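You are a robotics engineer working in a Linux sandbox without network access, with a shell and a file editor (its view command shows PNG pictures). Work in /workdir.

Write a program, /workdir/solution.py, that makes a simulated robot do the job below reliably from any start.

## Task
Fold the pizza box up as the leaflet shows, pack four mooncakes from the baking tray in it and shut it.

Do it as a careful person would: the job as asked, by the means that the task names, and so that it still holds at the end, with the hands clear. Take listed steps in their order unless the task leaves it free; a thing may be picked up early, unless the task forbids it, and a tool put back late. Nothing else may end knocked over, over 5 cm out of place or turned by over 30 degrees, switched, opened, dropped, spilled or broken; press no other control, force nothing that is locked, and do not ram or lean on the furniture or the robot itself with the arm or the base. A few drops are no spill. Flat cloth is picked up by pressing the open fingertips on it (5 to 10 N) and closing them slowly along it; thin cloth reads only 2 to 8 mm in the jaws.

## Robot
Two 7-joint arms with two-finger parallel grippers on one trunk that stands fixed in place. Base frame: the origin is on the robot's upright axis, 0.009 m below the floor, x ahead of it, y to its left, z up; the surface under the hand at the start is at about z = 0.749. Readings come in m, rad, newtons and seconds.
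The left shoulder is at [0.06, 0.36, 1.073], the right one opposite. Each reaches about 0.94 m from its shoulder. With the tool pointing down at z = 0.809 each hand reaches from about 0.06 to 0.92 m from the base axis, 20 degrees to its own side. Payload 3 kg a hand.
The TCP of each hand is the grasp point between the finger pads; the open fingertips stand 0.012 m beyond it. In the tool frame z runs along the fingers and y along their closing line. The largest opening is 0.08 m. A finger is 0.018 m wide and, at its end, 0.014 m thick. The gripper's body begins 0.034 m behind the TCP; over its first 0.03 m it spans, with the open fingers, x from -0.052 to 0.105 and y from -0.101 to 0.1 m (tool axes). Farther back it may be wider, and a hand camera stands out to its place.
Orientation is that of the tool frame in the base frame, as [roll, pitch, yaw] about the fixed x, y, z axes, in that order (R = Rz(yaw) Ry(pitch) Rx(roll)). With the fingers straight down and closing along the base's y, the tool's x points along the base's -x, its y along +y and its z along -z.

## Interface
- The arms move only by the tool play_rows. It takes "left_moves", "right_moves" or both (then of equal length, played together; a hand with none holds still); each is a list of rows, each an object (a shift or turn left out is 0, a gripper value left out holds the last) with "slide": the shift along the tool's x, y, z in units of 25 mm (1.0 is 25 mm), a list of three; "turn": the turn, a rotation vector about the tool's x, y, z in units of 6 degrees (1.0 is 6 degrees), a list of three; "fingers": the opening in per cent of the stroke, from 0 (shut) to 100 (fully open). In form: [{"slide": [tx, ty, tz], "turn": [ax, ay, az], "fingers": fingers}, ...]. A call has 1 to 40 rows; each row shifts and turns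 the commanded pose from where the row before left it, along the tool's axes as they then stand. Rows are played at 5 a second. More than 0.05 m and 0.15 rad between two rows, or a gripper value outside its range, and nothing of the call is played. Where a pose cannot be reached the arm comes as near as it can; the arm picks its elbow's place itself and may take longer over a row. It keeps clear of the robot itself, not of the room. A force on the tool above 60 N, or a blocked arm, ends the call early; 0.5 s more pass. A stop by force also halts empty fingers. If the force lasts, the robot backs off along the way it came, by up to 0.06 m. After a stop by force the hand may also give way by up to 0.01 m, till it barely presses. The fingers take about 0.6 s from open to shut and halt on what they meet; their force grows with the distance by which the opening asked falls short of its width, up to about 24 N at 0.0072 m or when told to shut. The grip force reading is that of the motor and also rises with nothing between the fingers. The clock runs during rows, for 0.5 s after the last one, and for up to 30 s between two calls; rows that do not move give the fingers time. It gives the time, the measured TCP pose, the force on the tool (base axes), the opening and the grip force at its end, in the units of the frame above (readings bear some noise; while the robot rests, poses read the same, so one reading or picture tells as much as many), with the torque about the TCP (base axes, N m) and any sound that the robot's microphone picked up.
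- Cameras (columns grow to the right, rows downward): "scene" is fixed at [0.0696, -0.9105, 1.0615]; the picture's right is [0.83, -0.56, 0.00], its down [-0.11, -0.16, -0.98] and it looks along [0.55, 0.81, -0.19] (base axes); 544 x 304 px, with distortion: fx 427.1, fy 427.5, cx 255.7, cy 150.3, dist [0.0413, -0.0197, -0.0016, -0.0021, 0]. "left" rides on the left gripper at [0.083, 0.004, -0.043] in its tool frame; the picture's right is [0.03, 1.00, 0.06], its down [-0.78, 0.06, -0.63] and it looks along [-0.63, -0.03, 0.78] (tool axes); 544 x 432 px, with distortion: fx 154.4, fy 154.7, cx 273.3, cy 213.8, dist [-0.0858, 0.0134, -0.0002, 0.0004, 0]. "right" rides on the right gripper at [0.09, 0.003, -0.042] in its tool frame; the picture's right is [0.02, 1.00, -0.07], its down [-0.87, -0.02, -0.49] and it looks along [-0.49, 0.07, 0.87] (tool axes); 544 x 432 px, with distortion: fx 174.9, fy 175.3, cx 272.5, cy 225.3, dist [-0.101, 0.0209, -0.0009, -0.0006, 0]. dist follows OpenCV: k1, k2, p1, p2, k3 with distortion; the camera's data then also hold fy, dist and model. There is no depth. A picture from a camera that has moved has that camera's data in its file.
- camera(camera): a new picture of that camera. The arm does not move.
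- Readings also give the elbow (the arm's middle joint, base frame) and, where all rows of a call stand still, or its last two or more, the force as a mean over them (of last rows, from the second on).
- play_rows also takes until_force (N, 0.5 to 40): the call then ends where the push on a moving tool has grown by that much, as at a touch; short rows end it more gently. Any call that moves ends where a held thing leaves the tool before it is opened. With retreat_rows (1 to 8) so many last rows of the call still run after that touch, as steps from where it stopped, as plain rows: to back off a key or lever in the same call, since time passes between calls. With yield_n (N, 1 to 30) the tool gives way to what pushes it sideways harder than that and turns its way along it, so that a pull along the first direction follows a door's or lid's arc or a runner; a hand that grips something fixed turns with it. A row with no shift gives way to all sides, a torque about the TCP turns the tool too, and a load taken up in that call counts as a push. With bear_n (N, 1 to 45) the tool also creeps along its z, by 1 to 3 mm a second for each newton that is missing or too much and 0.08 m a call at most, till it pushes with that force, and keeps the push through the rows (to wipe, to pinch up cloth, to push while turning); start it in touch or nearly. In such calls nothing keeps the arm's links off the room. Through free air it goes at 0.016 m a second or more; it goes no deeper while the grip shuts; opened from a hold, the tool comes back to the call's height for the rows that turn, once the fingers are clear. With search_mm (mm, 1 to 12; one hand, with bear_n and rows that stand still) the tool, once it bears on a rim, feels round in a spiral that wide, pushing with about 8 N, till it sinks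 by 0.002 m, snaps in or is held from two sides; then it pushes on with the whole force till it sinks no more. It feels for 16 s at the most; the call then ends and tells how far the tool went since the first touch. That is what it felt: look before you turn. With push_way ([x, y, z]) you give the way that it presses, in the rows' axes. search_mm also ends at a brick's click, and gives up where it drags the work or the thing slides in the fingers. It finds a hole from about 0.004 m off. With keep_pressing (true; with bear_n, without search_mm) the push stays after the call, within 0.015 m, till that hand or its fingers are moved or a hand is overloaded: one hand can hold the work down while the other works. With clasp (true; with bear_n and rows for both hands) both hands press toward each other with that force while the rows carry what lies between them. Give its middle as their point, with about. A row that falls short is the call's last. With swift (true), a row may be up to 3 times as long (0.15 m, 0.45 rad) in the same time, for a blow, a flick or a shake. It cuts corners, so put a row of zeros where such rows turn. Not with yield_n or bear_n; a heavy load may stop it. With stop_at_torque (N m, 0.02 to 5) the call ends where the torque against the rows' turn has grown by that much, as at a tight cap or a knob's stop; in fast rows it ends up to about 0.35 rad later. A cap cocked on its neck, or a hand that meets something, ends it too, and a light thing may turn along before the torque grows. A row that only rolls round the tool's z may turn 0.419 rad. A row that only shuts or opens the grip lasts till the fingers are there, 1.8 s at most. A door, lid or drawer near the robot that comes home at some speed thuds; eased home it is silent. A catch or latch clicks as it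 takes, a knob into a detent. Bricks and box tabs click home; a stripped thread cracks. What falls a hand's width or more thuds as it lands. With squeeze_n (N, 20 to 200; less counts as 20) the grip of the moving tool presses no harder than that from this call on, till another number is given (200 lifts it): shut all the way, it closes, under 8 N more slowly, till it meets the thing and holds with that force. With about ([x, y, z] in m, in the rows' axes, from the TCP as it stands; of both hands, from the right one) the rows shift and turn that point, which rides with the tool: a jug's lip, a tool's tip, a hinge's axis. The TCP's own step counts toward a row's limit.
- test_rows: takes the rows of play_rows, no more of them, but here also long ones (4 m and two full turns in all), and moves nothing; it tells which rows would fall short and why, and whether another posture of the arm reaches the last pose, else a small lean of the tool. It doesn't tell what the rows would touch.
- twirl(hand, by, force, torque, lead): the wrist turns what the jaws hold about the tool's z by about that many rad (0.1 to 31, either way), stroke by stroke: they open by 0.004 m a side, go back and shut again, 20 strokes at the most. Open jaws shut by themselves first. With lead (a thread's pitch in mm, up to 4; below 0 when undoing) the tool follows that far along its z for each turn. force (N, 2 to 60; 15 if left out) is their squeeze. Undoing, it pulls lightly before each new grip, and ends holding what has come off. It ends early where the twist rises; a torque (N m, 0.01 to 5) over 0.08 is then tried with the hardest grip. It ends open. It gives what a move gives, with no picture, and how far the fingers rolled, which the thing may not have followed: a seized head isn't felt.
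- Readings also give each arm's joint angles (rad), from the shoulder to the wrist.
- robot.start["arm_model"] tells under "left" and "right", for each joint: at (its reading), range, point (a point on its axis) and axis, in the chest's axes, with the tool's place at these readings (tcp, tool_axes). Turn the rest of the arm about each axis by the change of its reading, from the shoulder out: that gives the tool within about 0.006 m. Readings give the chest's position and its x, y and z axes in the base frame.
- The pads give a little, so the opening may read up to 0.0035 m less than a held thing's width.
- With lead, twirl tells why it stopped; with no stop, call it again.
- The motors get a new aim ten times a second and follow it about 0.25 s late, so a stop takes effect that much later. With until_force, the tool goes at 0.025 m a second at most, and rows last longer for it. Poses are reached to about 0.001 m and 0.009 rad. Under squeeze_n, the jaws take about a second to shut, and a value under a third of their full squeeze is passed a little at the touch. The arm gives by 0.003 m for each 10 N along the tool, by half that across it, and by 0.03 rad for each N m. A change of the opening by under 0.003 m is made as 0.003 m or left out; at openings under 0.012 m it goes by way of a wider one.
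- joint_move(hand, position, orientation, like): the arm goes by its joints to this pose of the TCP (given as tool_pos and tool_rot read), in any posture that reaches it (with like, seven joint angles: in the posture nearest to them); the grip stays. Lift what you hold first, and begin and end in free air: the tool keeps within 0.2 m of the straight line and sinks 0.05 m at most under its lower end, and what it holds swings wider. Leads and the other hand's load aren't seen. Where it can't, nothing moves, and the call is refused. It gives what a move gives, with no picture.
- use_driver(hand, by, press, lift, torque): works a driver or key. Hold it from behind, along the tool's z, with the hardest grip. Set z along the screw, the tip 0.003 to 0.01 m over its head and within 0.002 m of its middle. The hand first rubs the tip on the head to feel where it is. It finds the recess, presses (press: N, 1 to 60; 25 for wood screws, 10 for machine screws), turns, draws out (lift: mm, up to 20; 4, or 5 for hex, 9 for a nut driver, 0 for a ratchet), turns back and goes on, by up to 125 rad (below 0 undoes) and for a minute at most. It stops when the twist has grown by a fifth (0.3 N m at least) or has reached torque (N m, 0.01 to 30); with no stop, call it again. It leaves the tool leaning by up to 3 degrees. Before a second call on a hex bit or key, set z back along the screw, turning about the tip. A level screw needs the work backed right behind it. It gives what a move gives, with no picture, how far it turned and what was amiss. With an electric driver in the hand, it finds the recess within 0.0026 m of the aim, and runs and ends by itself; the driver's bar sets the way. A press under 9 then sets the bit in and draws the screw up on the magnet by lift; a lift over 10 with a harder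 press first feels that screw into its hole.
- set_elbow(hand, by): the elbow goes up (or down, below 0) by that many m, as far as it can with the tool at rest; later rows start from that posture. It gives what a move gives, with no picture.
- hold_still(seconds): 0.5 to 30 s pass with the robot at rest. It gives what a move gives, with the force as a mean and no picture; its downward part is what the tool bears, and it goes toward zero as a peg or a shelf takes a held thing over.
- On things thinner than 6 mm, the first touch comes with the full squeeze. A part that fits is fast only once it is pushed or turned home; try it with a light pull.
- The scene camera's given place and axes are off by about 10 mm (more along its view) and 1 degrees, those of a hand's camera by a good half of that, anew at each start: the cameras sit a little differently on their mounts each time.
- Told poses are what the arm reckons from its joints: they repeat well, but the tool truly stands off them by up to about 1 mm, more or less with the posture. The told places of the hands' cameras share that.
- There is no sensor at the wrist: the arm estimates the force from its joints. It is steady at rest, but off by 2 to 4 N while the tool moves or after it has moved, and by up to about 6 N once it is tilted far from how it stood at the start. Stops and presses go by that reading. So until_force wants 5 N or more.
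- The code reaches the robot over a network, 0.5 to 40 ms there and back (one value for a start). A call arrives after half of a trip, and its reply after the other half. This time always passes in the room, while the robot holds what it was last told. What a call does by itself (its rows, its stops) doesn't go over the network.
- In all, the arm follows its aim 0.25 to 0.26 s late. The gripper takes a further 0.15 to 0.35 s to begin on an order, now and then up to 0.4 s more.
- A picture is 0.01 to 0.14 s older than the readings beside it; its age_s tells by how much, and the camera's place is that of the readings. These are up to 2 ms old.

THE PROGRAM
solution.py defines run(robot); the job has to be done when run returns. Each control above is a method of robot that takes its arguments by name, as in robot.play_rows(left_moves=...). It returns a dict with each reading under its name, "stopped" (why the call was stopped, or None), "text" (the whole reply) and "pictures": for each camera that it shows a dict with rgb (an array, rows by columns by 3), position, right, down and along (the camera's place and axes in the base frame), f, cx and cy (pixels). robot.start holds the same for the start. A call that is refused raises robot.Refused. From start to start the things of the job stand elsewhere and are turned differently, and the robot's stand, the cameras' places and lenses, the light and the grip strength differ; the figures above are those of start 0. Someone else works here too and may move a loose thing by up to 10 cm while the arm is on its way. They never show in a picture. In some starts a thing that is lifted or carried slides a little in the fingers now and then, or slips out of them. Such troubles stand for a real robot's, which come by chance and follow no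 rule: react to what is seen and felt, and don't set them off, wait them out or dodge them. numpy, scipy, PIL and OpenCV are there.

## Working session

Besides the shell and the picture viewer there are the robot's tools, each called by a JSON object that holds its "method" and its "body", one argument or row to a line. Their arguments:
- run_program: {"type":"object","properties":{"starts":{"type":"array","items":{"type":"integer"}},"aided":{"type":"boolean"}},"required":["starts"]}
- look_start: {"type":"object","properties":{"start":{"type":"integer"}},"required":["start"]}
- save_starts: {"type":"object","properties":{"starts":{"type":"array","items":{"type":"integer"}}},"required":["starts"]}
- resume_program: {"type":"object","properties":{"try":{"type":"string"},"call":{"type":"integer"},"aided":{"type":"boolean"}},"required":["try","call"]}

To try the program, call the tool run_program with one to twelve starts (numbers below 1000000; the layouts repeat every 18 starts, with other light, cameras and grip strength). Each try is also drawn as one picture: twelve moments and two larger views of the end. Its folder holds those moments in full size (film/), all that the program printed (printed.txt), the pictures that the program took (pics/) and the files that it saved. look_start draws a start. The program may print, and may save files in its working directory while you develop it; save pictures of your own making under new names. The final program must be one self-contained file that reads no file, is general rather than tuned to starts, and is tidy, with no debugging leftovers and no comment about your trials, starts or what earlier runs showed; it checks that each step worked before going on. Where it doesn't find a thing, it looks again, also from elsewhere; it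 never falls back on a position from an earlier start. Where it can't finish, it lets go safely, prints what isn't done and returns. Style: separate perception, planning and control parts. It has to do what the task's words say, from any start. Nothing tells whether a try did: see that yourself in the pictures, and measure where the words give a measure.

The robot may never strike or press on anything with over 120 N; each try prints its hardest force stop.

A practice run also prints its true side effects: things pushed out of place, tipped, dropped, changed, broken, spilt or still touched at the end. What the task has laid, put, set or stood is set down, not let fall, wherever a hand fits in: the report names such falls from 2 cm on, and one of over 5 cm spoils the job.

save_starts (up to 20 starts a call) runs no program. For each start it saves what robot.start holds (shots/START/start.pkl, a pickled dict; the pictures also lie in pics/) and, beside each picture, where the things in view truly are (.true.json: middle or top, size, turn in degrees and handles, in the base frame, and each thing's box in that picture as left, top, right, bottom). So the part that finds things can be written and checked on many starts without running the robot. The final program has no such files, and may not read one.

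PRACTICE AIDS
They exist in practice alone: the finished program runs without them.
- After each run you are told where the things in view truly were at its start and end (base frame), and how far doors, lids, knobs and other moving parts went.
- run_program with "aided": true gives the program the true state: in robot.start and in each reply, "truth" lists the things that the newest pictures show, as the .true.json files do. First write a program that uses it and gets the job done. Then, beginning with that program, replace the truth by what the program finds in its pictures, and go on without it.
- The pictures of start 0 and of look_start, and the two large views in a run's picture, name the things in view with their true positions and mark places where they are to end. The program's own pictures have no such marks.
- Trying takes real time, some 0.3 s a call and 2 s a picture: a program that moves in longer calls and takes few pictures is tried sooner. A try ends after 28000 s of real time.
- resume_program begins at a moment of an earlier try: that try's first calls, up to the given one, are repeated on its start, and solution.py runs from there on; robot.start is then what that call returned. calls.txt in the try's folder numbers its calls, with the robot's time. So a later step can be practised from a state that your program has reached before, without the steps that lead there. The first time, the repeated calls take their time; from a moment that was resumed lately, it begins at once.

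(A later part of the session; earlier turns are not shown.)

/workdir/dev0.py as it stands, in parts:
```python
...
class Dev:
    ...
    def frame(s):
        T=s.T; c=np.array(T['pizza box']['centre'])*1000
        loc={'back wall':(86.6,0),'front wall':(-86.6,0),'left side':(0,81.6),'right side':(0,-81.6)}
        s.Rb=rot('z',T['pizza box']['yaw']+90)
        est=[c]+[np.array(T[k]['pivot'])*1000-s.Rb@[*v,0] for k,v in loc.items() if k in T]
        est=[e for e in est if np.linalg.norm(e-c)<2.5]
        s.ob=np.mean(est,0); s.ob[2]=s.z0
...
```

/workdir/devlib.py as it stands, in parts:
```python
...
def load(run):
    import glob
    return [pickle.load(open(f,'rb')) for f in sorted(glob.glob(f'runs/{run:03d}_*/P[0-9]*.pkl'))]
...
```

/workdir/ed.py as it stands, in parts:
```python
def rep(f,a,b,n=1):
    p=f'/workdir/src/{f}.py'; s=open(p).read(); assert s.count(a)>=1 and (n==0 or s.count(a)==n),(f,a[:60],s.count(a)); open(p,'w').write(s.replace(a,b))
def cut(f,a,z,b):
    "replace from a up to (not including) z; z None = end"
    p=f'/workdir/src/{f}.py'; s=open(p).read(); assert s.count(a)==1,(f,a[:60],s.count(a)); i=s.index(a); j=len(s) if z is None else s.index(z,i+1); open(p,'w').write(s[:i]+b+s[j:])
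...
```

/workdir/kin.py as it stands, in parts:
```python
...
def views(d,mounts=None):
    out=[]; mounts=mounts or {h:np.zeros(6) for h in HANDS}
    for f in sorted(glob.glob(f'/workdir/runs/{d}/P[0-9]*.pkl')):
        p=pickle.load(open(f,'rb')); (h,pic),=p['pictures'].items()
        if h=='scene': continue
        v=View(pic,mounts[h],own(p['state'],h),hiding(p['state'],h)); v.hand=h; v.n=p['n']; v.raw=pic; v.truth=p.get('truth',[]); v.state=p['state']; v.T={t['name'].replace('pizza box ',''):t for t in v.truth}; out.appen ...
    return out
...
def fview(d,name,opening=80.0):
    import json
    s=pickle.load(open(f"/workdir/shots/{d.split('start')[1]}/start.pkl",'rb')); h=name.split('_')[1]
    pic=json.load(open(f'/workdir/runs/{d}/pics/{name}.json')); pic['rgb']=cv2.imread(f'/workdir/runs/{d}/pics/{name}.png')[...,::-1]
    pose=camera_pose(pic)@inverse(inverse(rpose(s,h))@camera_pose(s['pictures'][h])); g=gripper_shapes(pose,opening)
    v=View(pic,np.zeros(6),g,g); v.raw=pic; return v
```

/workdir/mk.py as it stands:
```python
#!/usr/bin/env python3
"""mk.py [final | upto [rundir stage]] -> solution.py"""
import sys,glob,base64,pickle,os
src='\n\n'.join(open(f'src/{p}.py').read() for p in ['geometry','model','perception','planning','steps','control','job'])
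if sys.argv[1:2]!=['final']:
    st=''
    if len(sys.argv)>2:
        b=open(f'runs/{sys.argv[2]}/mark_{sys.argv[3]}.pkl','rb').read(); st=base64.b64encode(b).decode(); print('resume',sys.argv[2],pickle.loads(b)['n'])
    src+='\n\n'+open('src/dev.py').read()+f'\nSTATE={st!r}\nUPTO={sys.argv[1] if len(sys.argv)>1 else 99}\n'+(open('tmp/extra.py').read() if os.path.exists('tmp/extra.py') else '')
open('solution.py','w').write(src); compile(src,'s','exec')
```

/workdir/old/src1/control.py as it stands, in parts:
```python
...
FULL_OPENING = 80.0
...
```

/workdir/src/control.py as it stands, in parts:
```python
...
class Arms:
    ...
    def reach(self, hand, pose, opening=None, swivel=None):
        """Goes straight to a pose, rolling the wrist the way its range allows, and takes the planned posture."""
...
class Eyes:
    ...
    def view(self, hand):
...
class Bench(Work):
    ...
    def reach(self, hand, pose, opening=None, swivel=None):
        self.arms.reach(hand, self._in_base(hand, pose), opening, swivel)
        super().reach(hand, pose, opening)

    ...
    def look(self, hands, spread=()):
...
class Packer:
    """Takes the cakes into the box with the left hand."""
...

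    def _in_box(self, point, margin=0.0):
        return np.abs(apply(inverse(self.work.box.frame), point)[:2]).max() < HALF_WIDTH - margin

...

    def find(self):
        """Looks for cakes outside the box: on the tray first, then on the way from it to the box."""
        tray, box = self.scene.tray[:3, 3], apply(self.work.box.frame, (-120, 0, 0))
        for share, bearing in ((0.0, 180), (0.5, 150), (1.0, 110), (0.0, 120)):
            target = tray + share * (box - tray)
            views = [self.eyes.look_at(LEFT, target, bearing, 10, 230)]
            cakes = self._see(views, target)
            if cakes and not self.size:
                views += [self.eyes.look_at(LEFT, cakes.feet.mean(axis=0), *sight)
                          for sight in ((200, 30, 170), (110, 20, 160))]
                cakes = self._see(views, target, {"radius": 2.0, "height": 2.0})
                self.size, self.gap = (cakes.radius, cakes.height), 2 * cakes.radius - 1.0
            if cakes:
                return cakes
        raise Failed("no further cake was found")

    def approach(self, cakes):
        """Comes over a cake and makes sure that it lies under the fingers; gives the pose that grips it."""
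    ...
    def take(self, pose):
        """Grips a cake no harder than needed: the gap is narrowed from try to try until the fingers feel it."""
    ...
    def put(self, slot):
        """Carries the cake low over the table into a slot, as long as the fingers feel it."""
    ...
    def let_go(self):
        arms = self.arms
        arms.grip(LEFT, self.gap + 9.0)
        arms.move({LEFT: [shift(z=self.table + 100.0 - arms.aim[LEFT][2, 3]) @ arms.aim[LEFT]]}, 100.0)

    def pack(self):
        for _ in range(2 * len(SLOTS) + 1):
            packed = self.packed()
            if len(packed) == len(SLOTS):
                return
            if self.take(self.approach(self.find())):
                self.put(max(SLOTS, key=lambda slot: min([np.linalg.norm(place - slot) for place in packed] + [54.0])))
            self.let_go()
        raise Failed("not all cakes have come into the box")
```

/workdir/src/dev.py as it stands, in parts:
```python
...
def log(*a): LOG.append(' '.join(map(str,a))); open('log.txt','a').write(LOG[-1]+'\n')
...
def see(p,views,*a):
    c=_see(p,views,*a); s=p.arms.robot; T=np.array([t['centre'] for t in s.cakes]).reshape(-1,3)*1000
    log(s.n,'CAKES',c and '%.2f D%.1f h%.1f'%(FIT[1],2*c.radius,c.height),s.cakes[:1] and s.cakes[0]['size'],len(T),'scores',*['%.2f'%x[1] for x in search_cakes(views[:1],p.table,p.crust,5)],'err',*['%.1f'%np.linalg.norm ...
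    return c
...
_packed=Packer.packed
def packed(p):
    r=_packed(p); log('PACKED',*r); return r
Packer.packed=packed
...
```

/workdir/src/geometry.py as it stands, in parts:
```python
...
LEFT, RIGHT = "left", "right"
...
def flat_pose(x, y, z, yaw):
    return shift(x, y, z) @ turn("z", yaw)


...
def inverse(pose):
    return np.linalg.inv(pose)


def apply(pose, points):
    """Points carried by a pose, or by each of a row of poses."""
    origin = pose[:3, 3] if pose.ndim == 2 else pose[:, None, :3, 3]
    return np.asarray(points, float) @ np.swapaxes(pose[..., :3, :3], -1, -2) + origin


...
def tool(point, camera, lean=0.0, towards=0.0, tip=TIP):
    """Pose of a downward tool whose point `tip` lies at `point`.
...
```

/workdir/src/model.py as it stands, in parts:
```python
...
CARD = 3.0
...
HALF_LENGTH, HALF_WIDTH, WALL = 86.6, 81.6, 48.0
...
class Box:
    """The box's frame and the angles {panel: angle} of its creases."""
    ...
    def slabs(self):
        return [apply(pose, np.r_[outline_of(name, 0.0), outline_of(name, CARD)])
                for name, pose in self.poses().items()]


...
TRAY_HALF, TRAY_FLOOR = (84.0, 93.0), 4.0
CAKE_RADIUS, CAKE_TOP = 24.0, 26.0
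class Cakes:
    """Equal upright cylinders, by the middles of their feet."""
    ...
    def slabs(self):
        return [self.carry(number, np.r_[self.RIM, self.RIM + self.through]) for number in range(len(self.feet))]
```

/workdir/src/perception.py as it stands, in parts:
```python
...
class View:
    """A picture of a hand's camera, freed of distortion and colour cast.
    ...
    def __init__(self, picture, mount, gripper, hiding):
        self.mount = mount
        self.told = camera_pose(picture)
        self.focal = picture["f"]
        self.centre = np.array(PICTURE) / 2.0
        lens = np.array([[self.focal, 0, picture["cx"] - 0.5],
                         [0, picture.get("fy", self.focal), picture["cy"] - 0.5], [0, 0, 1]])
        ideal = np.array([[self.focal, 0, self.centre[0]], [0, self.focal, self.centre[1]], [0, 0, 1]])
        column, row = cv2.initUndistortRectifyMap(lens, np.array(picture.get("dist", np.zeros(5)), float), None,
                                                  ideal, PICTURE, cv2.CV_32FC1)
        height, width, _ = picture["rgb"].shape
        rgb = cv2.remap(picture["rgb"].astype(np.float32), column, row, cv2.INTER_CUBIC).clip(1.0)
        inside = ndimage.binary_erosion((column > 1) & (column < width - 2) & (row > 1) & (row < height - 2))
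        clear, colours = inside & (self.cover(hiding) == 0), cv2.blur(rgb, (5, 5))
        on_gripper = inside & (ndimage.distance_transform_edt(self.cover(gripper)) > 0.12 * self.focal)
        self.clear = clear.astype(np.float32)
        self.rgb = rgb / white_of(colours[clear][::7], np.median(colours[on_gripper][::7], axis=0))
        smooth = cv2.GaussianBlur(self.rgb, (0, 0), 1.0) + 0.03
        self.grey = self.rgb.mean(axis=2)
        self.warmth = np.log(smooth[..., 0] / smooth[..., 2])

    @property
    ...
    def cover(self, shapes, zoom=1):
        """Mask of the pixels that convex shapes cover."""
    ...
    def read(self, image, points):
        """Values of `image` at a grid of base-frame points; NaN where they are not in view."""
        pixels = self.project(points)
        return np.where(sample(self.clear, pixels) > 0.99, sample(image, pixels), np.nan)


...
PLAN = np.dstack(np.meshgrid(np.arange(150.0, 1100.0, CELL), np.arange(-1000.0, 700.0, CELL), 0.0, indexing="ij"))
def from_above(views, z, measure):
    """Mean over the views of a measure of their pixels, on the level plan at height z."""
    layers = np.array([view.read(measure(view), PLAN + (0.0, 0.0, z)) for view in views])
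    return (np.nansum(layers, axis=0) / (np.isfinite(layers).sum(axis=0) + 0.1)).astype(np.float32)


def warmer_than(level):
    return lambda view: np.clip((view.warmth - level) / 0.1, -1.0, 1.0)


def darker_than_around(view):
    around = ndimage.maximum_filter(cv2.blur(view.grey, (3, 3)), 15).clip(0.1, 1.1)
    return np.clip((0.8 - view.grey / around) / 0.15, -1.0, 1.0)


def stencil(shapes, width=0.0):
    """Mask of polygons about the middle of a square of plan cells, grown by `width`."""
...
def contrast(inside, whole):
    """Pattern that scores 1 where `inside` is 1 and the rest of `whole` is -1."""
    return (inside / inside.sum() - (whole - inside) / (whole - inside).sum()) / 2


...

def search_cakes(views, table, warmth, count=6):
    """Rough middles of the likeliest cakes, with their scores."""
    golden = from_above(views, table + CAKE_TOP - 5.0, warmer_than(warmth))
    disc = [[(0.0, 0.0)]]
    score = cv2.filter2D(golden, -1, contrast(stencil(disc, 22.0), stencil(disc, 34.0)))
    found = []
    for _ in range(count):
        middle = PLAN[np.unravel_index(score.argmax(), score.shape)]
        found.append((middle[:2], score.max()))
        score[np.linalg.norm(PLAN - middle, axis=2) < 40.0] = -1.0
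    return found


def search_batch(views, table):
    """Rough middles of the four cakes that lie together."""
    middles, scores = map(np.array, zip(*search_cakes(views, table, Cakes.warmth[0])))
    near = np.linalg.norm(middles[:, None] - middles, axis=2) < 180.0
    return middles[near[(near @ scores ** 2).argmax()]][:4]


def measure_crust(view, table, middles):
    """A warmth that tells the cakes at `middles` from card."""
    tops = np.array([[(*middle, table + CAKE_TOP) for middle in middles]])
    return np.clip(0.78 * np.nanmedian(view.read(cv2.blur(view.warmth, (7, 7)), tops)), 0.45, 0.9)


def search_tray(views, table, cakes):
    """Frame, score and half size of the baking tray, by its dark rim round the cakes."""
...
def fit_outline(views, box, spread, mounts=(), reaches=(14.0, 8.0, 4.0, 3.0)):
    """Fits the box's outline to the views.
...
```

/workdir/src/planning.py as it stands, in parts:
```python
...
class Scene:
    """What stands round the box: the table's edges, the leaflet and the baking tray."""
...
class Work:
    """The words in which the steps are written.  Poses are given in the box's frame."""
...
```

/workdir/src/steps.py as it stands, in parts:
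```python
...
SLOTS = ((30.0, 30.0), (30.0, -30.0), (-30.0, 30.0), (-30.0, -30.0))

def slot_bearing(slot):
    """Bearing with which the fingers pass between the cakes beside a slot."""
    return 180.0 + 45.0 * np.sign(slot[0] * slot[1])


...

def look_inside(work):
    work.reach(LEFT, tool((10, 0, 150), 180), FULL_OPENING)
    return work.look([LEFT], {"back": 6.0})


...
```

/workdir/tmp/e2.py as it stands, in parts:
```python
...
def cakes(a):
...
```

```bash
cd /workdir && cat > tmp/q.py <<'EOF'
from kin import *
D=pickle.load(open('tmp/cakeset.pkl','rb'))
os.makedirs('tmp/cs',exist_ok=True)
for d in D: pickle.dump(d,open(f'tmp/cs/{d[0]:03d}.pkl','wb'))
EOF
./q tmp/q.py; rm tmp/cakeset.pkl; cat > tmp/cs.py <<'EOF'
from kin import *
def sets():
    for f in sorted(glob.glob('/workdir/tmp/cs/*.pkl')):
        s,table,V=pickle.load(open(f,'rb')); out=[]
        for d in V:
            v=View.__new__(View); v.__dict__=d; v.rgb=v.rgb.astype(np.float32); v.clear=v.clear.astype(np.float32); v.grey=v.rgb.mean(2)
            v.sm=cv2.GaussianBlur(v.rgb,(0,0),1.0); v.warmth=np.log((v.sm[...,0]+.03)/(v.sm[...,2]+.03)); v.box=v.box and Box(*v.box); out.append(v)
        yield s,table,out
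EOF
cat > tmp/q.py <<'EOF'
from tmp.cs import *
F={'w03':lambda c:np.log((c[...,0]+.03)/(c[...,2]+.03)),'w10':lambda c:np.log((c[...,0]+.1)/(c[...,2]+.1)),'w20':lambda c:np.log((c[...,0]+.2)/(c[...,2]+.2)),
'rg03':lambda c:np.log((c[...,0]+.03)/(c[...,1]+.03)),'rg10':lambda c:np.log((c[...,0]+.1)/(c[...,1]+.1)),'rgb07':lambda c:np.log((c[...,0]+.07)/((c[...,1]+c[...,2])/2+.07))}
R={k:[] for k in F}
for s,table,V in sets():
    for k,f in F.items():
        v=V[0]; m=v.cover(Cakes(v.cakes-(0,0,11),19).slabs())*v.clear>0
        crust=np.median(f(v.sm)[m]); lo=[];hi=[];lf=[]
        for v in V[1:]:
            w=f(v.sm)
            for sl in (Cakes(v.cakes-(0,0,11),19).slabs() if len(v.cakes) else ()):
                m=v.cover([sl])*v.clear>0
                if m.sum()>150: (lo if v.kind=='in' else lf).append(np.percentile(w[m],15))
            if v.kind=='in':
                m=v.cover(v.box.slabs())*v.clear>0
                if len(v.cakes): m&=v.cover(Cakes(v.cakes-(0,0,11),28,24).slabs())==0
                hi.append(np.percentile(w[m],90))
        R[k].append((crust,min(lo)/crust,min(lf)/crust,max(hi)/crust))
for k,r in R.items():
    r=np.array(r); print(k,'crust',np.percentile(r[:,0],[0,50,100]),'in',np.percentile(r[:,1],[0,10,50]),'find',np.percentile(r[:,2],[0,10,50]),'card',np.percentile(r[:,3],[50,90,100]))
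EOF
./q -W ignore tmp/q.py
```

```text
w03 crust [0.68 1.01 1.68] in [0.86 0.91 0.93] find [0.32 0.39 0.56] card [0.65 0.81 0.88]
w10 crust [0.61 0.86 1.37] in [0.75 0.9  0.95] find [0.22 0.36 0.54] card [0.55 0.66 0.7 ]
w20 crust [0.52 0.71 1.1 ] in [0.58 0.89 0.95] find [0.15 0.34 0.47] card [0.51 0.6  0.63]
rg03 crust [0.3  0.39 0.53] in [0.88 0.9  0.93] find [0.28 0.38 0.57] card [0.69 0.91 1.12]
rg10 crust [0.26 0.34 0.46] in [0.89 0.91 0.94] find [0.27 0.37 0.54] card [0.59 0.72 0.92]
rgb07 crust [0.47 0.62 0.84] in [0.9  0.93 0.95] find [0.4  0.43 0.53] card [0.61 0.7  0.76]
```

```bash
cd /workdir && cat > tmp/q.py <<'EOF'
from tmp.cs import *
def gb(o): return lambda c:np.log((c[...,0]+o)/((c[...,1]+c[...,2])/2+o))
def w(o): return lambda c:np.log((c[...,0]+o)/(c[...,2]+o))
F={'w03':w(.03),'w10':w(.1),'gb07':gb(.07),'gb10':gb(.1),'gb15':gb(.15)}
disc=[[(0.,0.)]]; pat=contrast(stencil(disc,22.),stencil(disc,34.))
def extra():
    a=fview('104_start208','070_left'); a.cakes=np.array([(666,221,755),(743,187,755),(758,88,755),(641,136,755.)]); a.kind='above'
    b=fview('104_start208','463_left'); b.cakes=np.array([(540,-251,754),(483,-264,754),(527,-191,754),(468,-206,754.)]); b.kind='in'; b.box=Box(flat_pose(504,-228,739.5,-77)); b.n=463
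    for v in (a,b): v.sm=cv2.GaussianBlur(v.rgb,(0,0),1.0)
    yield 208,739.5,[a,b]
R={}
for s,table,V in itertools.chain(sets(),extra()):
    for k,f in F.items():
        v=V[0]; crust=np.nanmedian(v.read(cv2.blur(f(v.sm),(7,7)),np.array([[(*c[:2],table+CAKE_TOP) for c in v.cakes]])))
        for v in V[1:]:
            around=v.box.frame[:3,3] if v.kind=='in' else v.tool[:3,3]
            i,j=int((around[0]-150)/4),int((around[1]+1000)/4); P=PLAN[max(i-60,0):i+60,max(j-60,0):j+60]
            L=v.read(f(v.sm),P+(0,0,table+CAKE_TOP-5)); inb=np.abs(apply(inverse(v.box.frame),P)[...,:2]).max(2)
            within=inb<HALF_WIDTH-12 if v.kind=='in' else (np.linalg.norm((P-around)[...,:2],axis=2)<180)&(inb>HALF_WIDTH+15)
            for fr in (0.72,0.78,0.84):
                g=np.nan_to_num(np.clip((L/crust-fr)/0.1,-1,1)/1.1).astype(np.float32); sc=cv2.filter2D(g,-1,pat); sc[~within]=-1
                r=R.setdefault((k,fr,v.kind),([],[])); far=within.copy()
                for c in v.cakes:
                    dd=np.linalg.norm((P-c)[...,:2],axis=2); far&=dd>35
                    if within[dd<3].any() and np.isfinite(L[dd<30]).all() and (v.kind=='in' or v.tool[2,3]>table+120 or np.linalg.norm((c-around)[:2])<15): r[0].append((sc[dd<10].max(),s,v.n))
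                r[1].append((sc[far].max(),s,v.n))
for k,(a,b) in sorted(R.items(),key=lambda x:x[0][2]):
    a=sorted(a);b=sorted(b)[::-1]; print(*k,'true',*['%.2f(%d)'%x[:2] for x in a[:3]],'med %.2f'%a[len(a)//2][0],'false',*['%.2f(%d/%d)'%x for x in b[:3]])
EOF
time ./q -W ignore tmp/q.py
```

```text
w03 0.72 find true 0.45(32) 0.45(50) 0.48(77) med 0.76 false 0.49(74/300) 0.45(50/300) 0.42(46/257)
w03 0.78 find true 0.45(50) 0.46(32) 0.49(77) med 0.76 false 0.47(74/300) 0.43(50/300) 0.41(46/257)
w03 0.84 find true 0.46(50) 0.47(32) 0.49(77) med 0.74 false 0.47(74/300) 0.42(50/300) 0.41(46/257)
w10 0.72 find true 0.49(32) 0.50(50) 0.50(77) med 0.77 false 0.43(74/300) 0.41(42/317) 0.41(42/289)
w10 0.78 find true 0.51(32) 0.51(77) 0.52(46) med 0.77 false 0.41(74/300) 0.39(42/289) 0.39(42/254)
w10 0.84 find true 0.52(32) 0.52(77) 0.52(46) med 0.76 false 0.38(74/300) 0.31(77/364) 0.29(42/254)
gb07 0.72 find true 0.46(50) 0.46(32) 0.49(77) med 0.76 false 0.47(74/300) 0.40(50/300) 0.40(77/364)
gb07 0.78 find true 0.48(32) 0.49(50) 0.50(77) med 0.77 false 0.47(74/300) 0.40(77/364) 0.37(50/300)
gb07 0.84 find true 0.49(32) 0.51(77) 0.51(50) med 0.76 false 0.46(74/300) 0.38(77/364) 0.35(46/257)
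gb10 0.72 find true 0.48(32) 0.49(50) 0.50(46) med 0.77 false 0.46(74/300) 0.39(77/364) 0.35(46/257)
gb10 0.78 find true 0.50(32) 0.51(50) 0.51(77) med 0.77 false 0.44(74/300) 0.36(77/364) 0.33(46/257)
gb10 0.84 find true 0.51(32) 0.52(46) 0.52(77) med 0.77 false 0.42(74/300) 0.31(46/257) 0.30(77/364)
gb15 0.72 find true 0.50(46) 0.51(32) 0.51(77) med 0.77 false 0.42(74/300) 0.32(77/364) 0.31(46/257)
gb15 0.78 find true 0.52(32) 0.52(46) 0.52(32) med 0.78 false 0.39(74/300) 0.28(64/286) 0.28(54/329)
gb15 0.84 find true 0.43(32) 0.46(71) 0.48(68) med 0.77 false 0.36(74/300) 0.28(54/329) 0.27(79/326)
w03 0.72 in true 0.26(208) 0.39(208) 0.39(208) med 0.63 false 0.25(80/366) 0.24(67/427) 0.23(45/345)
w03 0.78 in true 0.34(208) 0.43(208) 0.45(208) med 0.66 false 0.20(67/427) 0.20(80/366) 0.20(33/249)
w03 0.84 in true 0.42(208) 0.46(208) 0.49(208) med 0.69 false 0.18(42/251) 0.17(46/244) 0.17(49/276)
w10 0.72 in true 0.45(208) 0.47(208) 0.48(208) med 0.65 false 0.10(42/314) 0.10(51/317) 0.10(33/355)
w10 0.78 in true 0.49(208) 0.50(208) 0.51(46) med 0.68 false 0.10(33/355) 0.08(33/249) 0.08(33/284)
w10 0.84 in true 0.50(208) 0.51(208) 0.52(46) med 0.71 false 0.08(33/355) 0.08(33/249) 0.08(33/284)
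gb07 0.72 in true 0.42(208) 0.45(64) 0.45(64) med 0.63 false 0.19(64/245) 0.14(63/253) 0.13(64/279)
gb07 0.78 in true 0.49(208) 0.50(208) 0.50(208) med 0.67 false 0.13(64/245) 0.11(64/279) 0.11(76/349)
gb07 0.84 in true 0.50(208) 0.52(208) 0.52(64) med 0.70 false 0.10(45/289) 0.10(64/279) 0.09(33/284)
gb10 0.72 in true 0.47(208) 0.48(64) 0.48(64) med 0.64 false 0.11(64/245) 0.10(64/279) 0.10(76/349)
gb10 0.78 in true 0.50(208) 0.51(46) 0.51(208) med 0.67 false 0.09(45/289) 0.08(76/349) 0.08(33/355)
gb10 0.84 in true 0.52(208) 0.53(64) 0.53(46) med 0.71 false 0.07(64/307) 0.07(45/289) 0.06(45/345)
gb15 0.72 in true 0.49(208) 0.49(64) 0.49(64) med 0.65 false 0.07(77/327) 0.07(76/349) 0.07(33/355)
gb15 0.78 in true 0.51(208) 0.52(46) 0.52(64) med 0.69 false 0.07(77/327) 0.05(38/308) 0.05(64/307)
gb15 0.84 in true 0.53(64) 0.54(64) 0.54(64) med 0.72 false 0.05(77/327) 0.04(38/308) 0.04(74/330)
real	0m41.262s
user	0m40.958s
sys	0m0.460s
```

```bash
cd /workdir && cp -r src old/src_104 && cat > tmp/e.py <<'EOF'
from ed import *
rep('perception','''        smooth = cv2.GaussianBlur(self.rgb, (0, 0), 1.0) + 0.03
        self.grey = self.rgb.mean(axis=2)
        self.warmth = np.log(smooth[..., 0] / smooth[..., 2])
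''','''        red, green, blue = cv2.split(cv2.GaussianBlur(self.rgb, (0, 0), 1.0))
        self.grey = self.rgb.mean(axis=2)
        self.warmth = np.log((red + 0.03) / (blue + 0.03))
        self.gold = np.log((red + 0.1) / ((green + blue) / 2 + 0.1))
''')
rep('perception','''def darker_than_around(view):''','''def as_golden_as(crust):
    return lambda view: np.clip((view.gold / crust - 0.79) / 0.1, -1.0, 1.0)


def darker_than_around(view):''')
rep('perception','''def search_cakes(views, table, warmth, count=6):
    """Rough middles of the likeliest cakes, with their scores."""
    golden = from_above(views, table + CAKE_TOP - 5.0, warmer_than(warmth))
    disc = [[(0.0, 0.0)]]
    score = cv2.filter2D(golden, -1, contrast(stencil(disc, 22.0), stencil(disc, 34.0)))
    found = []
    for _ in range(count):''','''def search_cakes(views, table, measure, within=True):
    """Rough middles of the likeliest cakes in a part of the plan, with their scores."""
    tops = from_above(views, table + CAKE_TOP - 5.0, measure)
    disc = [[(0.0, 0.0)]]
    score = cv2.filter2D(tops, -1, contrast(stencil(disc, 22.0), stencil(disc, 34.0))) * within
    found = []
    for _ in range(6):''')
rep('perception','search_cakes(views, table, Cakes.warmth[0])','search_cakes(views, table, warmer_than(Cakes.warmth[0]))')
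rep('perception','''    """A warmth that tells the cakes at `middles` from card."""''','''    """How golden the cakes at `middles` look."""''')
rep('perception','''    return np.clip(0.78 * np.nanmedian(view.read(cv2.blur(view.warmth, (7, 7)), tops)), 0.45, 0.9)''',
'''    return max(0.3, np.nanmedian(view.read(cv2.blur(view.gold, (7, 7)), tops)))''')
cut('control','''    def _in_box(self, point, margin=0.0):''','''    def find(self):''','''    def _beyond_walls(self, points):
        return np.abs(apply(inverse(self.work.box.frame), points)[..., :2]).max(axis=-1) - HALF_WIDTH

    def _foot(self, middle):
        point = np.array([*middle, self.table])
        in_tray = np.all(np.abs(apply(inverse(self.scene.tray), point)[:2]) < self.scene.tray_half)
        return point + (0.0, 0.0, TRAY_FLOOR * in_tray + CARD * (self._beyond_walls(point) < 0.0))

    def _spot(self, views, within, least):
        """Rough places of the cakes that the first view shows in a part of the plan."""
        found = search_cakes(views[:1], self.table, as_golden_as(self.crust), within)
        return [self._foot(middle) for middle, score in found if score > least]

    def _see(self, views, around, spread=()):
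        """The cakes outside the box that the views show near a point, or None."""
        near = np.linalg.norm((PLAN - around)[..., :2], axis=2) < 180.0
        feet = self._spot(views, near & (self._beyond_walls(PLAN) > 15.0), 0.38)
        spread = {**{(axis, number): 5.0 for axis in "xy" for number in range(len(feet))}, **dict(spread)}
        return fit_outline(views, Cakes(feet, *self.size), spread)[0] if feet else None

    def packed(self, expected):
        """Places, in the box's frame, of the cakes that lie in it; if some are missing, it looks from farther up."""
        for height in (150.0, 200.0):
            feet = self._spot(look_inside(self.work, height), self._beyond_walls(PLAN) < -12.0, 0.3)
            if len(feet) >= expected:
                break
        return [apply(inverse(self.work.box.frame), foot)[:2] for foot in feet]

''')
rep('control','''        for _ in range(2 * len(SLOTS) + 1):
            packed = self.packed()
            if len(packed) == len(SLOTS):
                return
            if self.take(self.approach(self.find())):
                self.put(max(SLOTS, key=lambda slot: min([np.linalg.norm(place - slot) for place in packed] + [54.0])))
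            self.let_go()
''','''        packed = self.packed(0)
        for _ in range(2 * len(SLOTS)):
            if self.take(self.approach(self.find())):
                self.put(free_slot(packed))
            self.let_go()
            packed = self.packed(len(packed) + 1)
            if len(packed) >= len(SLOTS):
                return
''')
rep('steps','''def slot_bearing(slot):''','''def free_slot(packed):
    """The first slot that the cakes at `packed` leave free, or else the one farthest from them."""
    return max(SLOTS, key=lambda slot: min([np.linalg.norm(place - slot) for place in packed] + [54.0]))


def slot_bearing(slot):''')
rep('steps','''def look_inside(work):
    work.reach(LEFT, tool((10, 0, 150), 180), FULL_OPENING)''','''def look_inside(work, height=150.0):
    work.reach(LEFT, tool((10, 0, height), 180), FULL_OPENING)''')
rep('dev','search_cakes(views[:1],p.table,p.crust,5)','search_cakes(views[:1],p.table,as_golden_as(p.crust))[:5]')
rep('dev','''def packed(p):
    r=_packed(p);''','''def packed(p,n):
    r=_packed(p,n);''')
EOF
cat ed.py; ./q tmp/e.py && ./mk.py && grep -n -B3 -A3 "def find" src/control.py; awk 'length>120' src/{control,steps,perception}.py
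cat > tmp/q.py <<'EOF'
from tmp.cs import *
exec(open('src/control.py').read())
bad=0;n=0;E=[]
for s,table,V in sets():
    crust=measure_crust(V[0],table,V[0].cakes[:,:2]); tray,sc,half=search_tray(V[:1],table,V[0].cakes[:,:2])
    for v in V[1:]:
        w=Work(v.box); w.arms=w.eyes=None; p=Packer(w,Scene([],None,tray,half),crust)
        inb=p._beyond_walls(v.cakes)<0 if len(v.cakes) else np.array([],bool)
        if v.kind=='in': feet=p._spot([v],p._beyond_walls(PLAN)<-12,0.3); T=v.cakes[inb]
        elif v.tool[2,3]>table+130:
            feet=p._spot([v],(np.linalg.norm((PLAN-tray[:3,3])[...,:2],axis=2)<180)&(p._beyond_walls(PLAN)>15),0.38); T=v.cakes[~inb]
        else: continue
        n+=1
        if len(feet)!=len(T): print(s,v.n,v.kind,len(feet),len(T))
        else: E+=[np.linalg.norm((T-f)[:,:2],axis=1).min() for f in feet]
print(n,np.percentile(E,[50,90,100]))
EOF
./q -W ignore tmp/q.py
```

```text
def rep(f,a,b,n=1):
    p=f'/workdir/src/{f}.py'; s=open(p).read(); assert s.count(a)>=1 and (n==0 or s.count(a)==n),(f,a[:60],s.count(a)); open(p,'w').write(s.replace(a,b))
def cut(f,a,z,b):
    "replace from a up to (not including) z; z None = end"
    p=f'/workdir/src/{f}.py'; s=open(p).read(); assert s.count(a)==1,(f,a[:60],s.count(a)); i=s.index(a); j=len(s) if z is None else s.index(z,i+1); open(p,'w').write(s[:i]+b+s[j:])
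def add(f,b):
    open(f'/workdir/src/{f}.py','a').write(b)
297-                break
298-        return [apply(inverse(self.work.box.frame), foot)[:2] for foot in feet]
299-
300:    def find(self):
301-        """Looks for cakes outside the box: on the tray first, then on the way from it to the box."""
302-        tray, box = self.scene.tray[:3, 3], apply(self.work.box.frame, (-120, 0, 0))
303-        for share, bearing in ((0.0, 180), (0.5, 150), (1.0, 110), (0.0, 120)):Traceback (most recent call last):
  File "/workdir/tmp/q.py", line 5, in <module>
    crust=measure_crust(V[0],table,V[0].cakes[:,:2]); tray,sc,half=search_tray(V[:1],table,V[0].cakes[:,:2])
  File "<string>", line 191, in measure_crust
AttributeError: 'View' object has no attribute 'gold'. Did you mean: 'told'?
```

```bash
cd /workdir && sed -i 's/v.box=v.box and Box(\*v.box);/v.gold=np.log((v.sm[...,0]+.1)\/(v.sm[...,1:].mean(2)+.1)); v.box=v.box and Box(*v.box);/' tmp/cs.py && ./q -W ignore tmp/q.py
```

```text
383 [ 2.24  5.   10.05]
```

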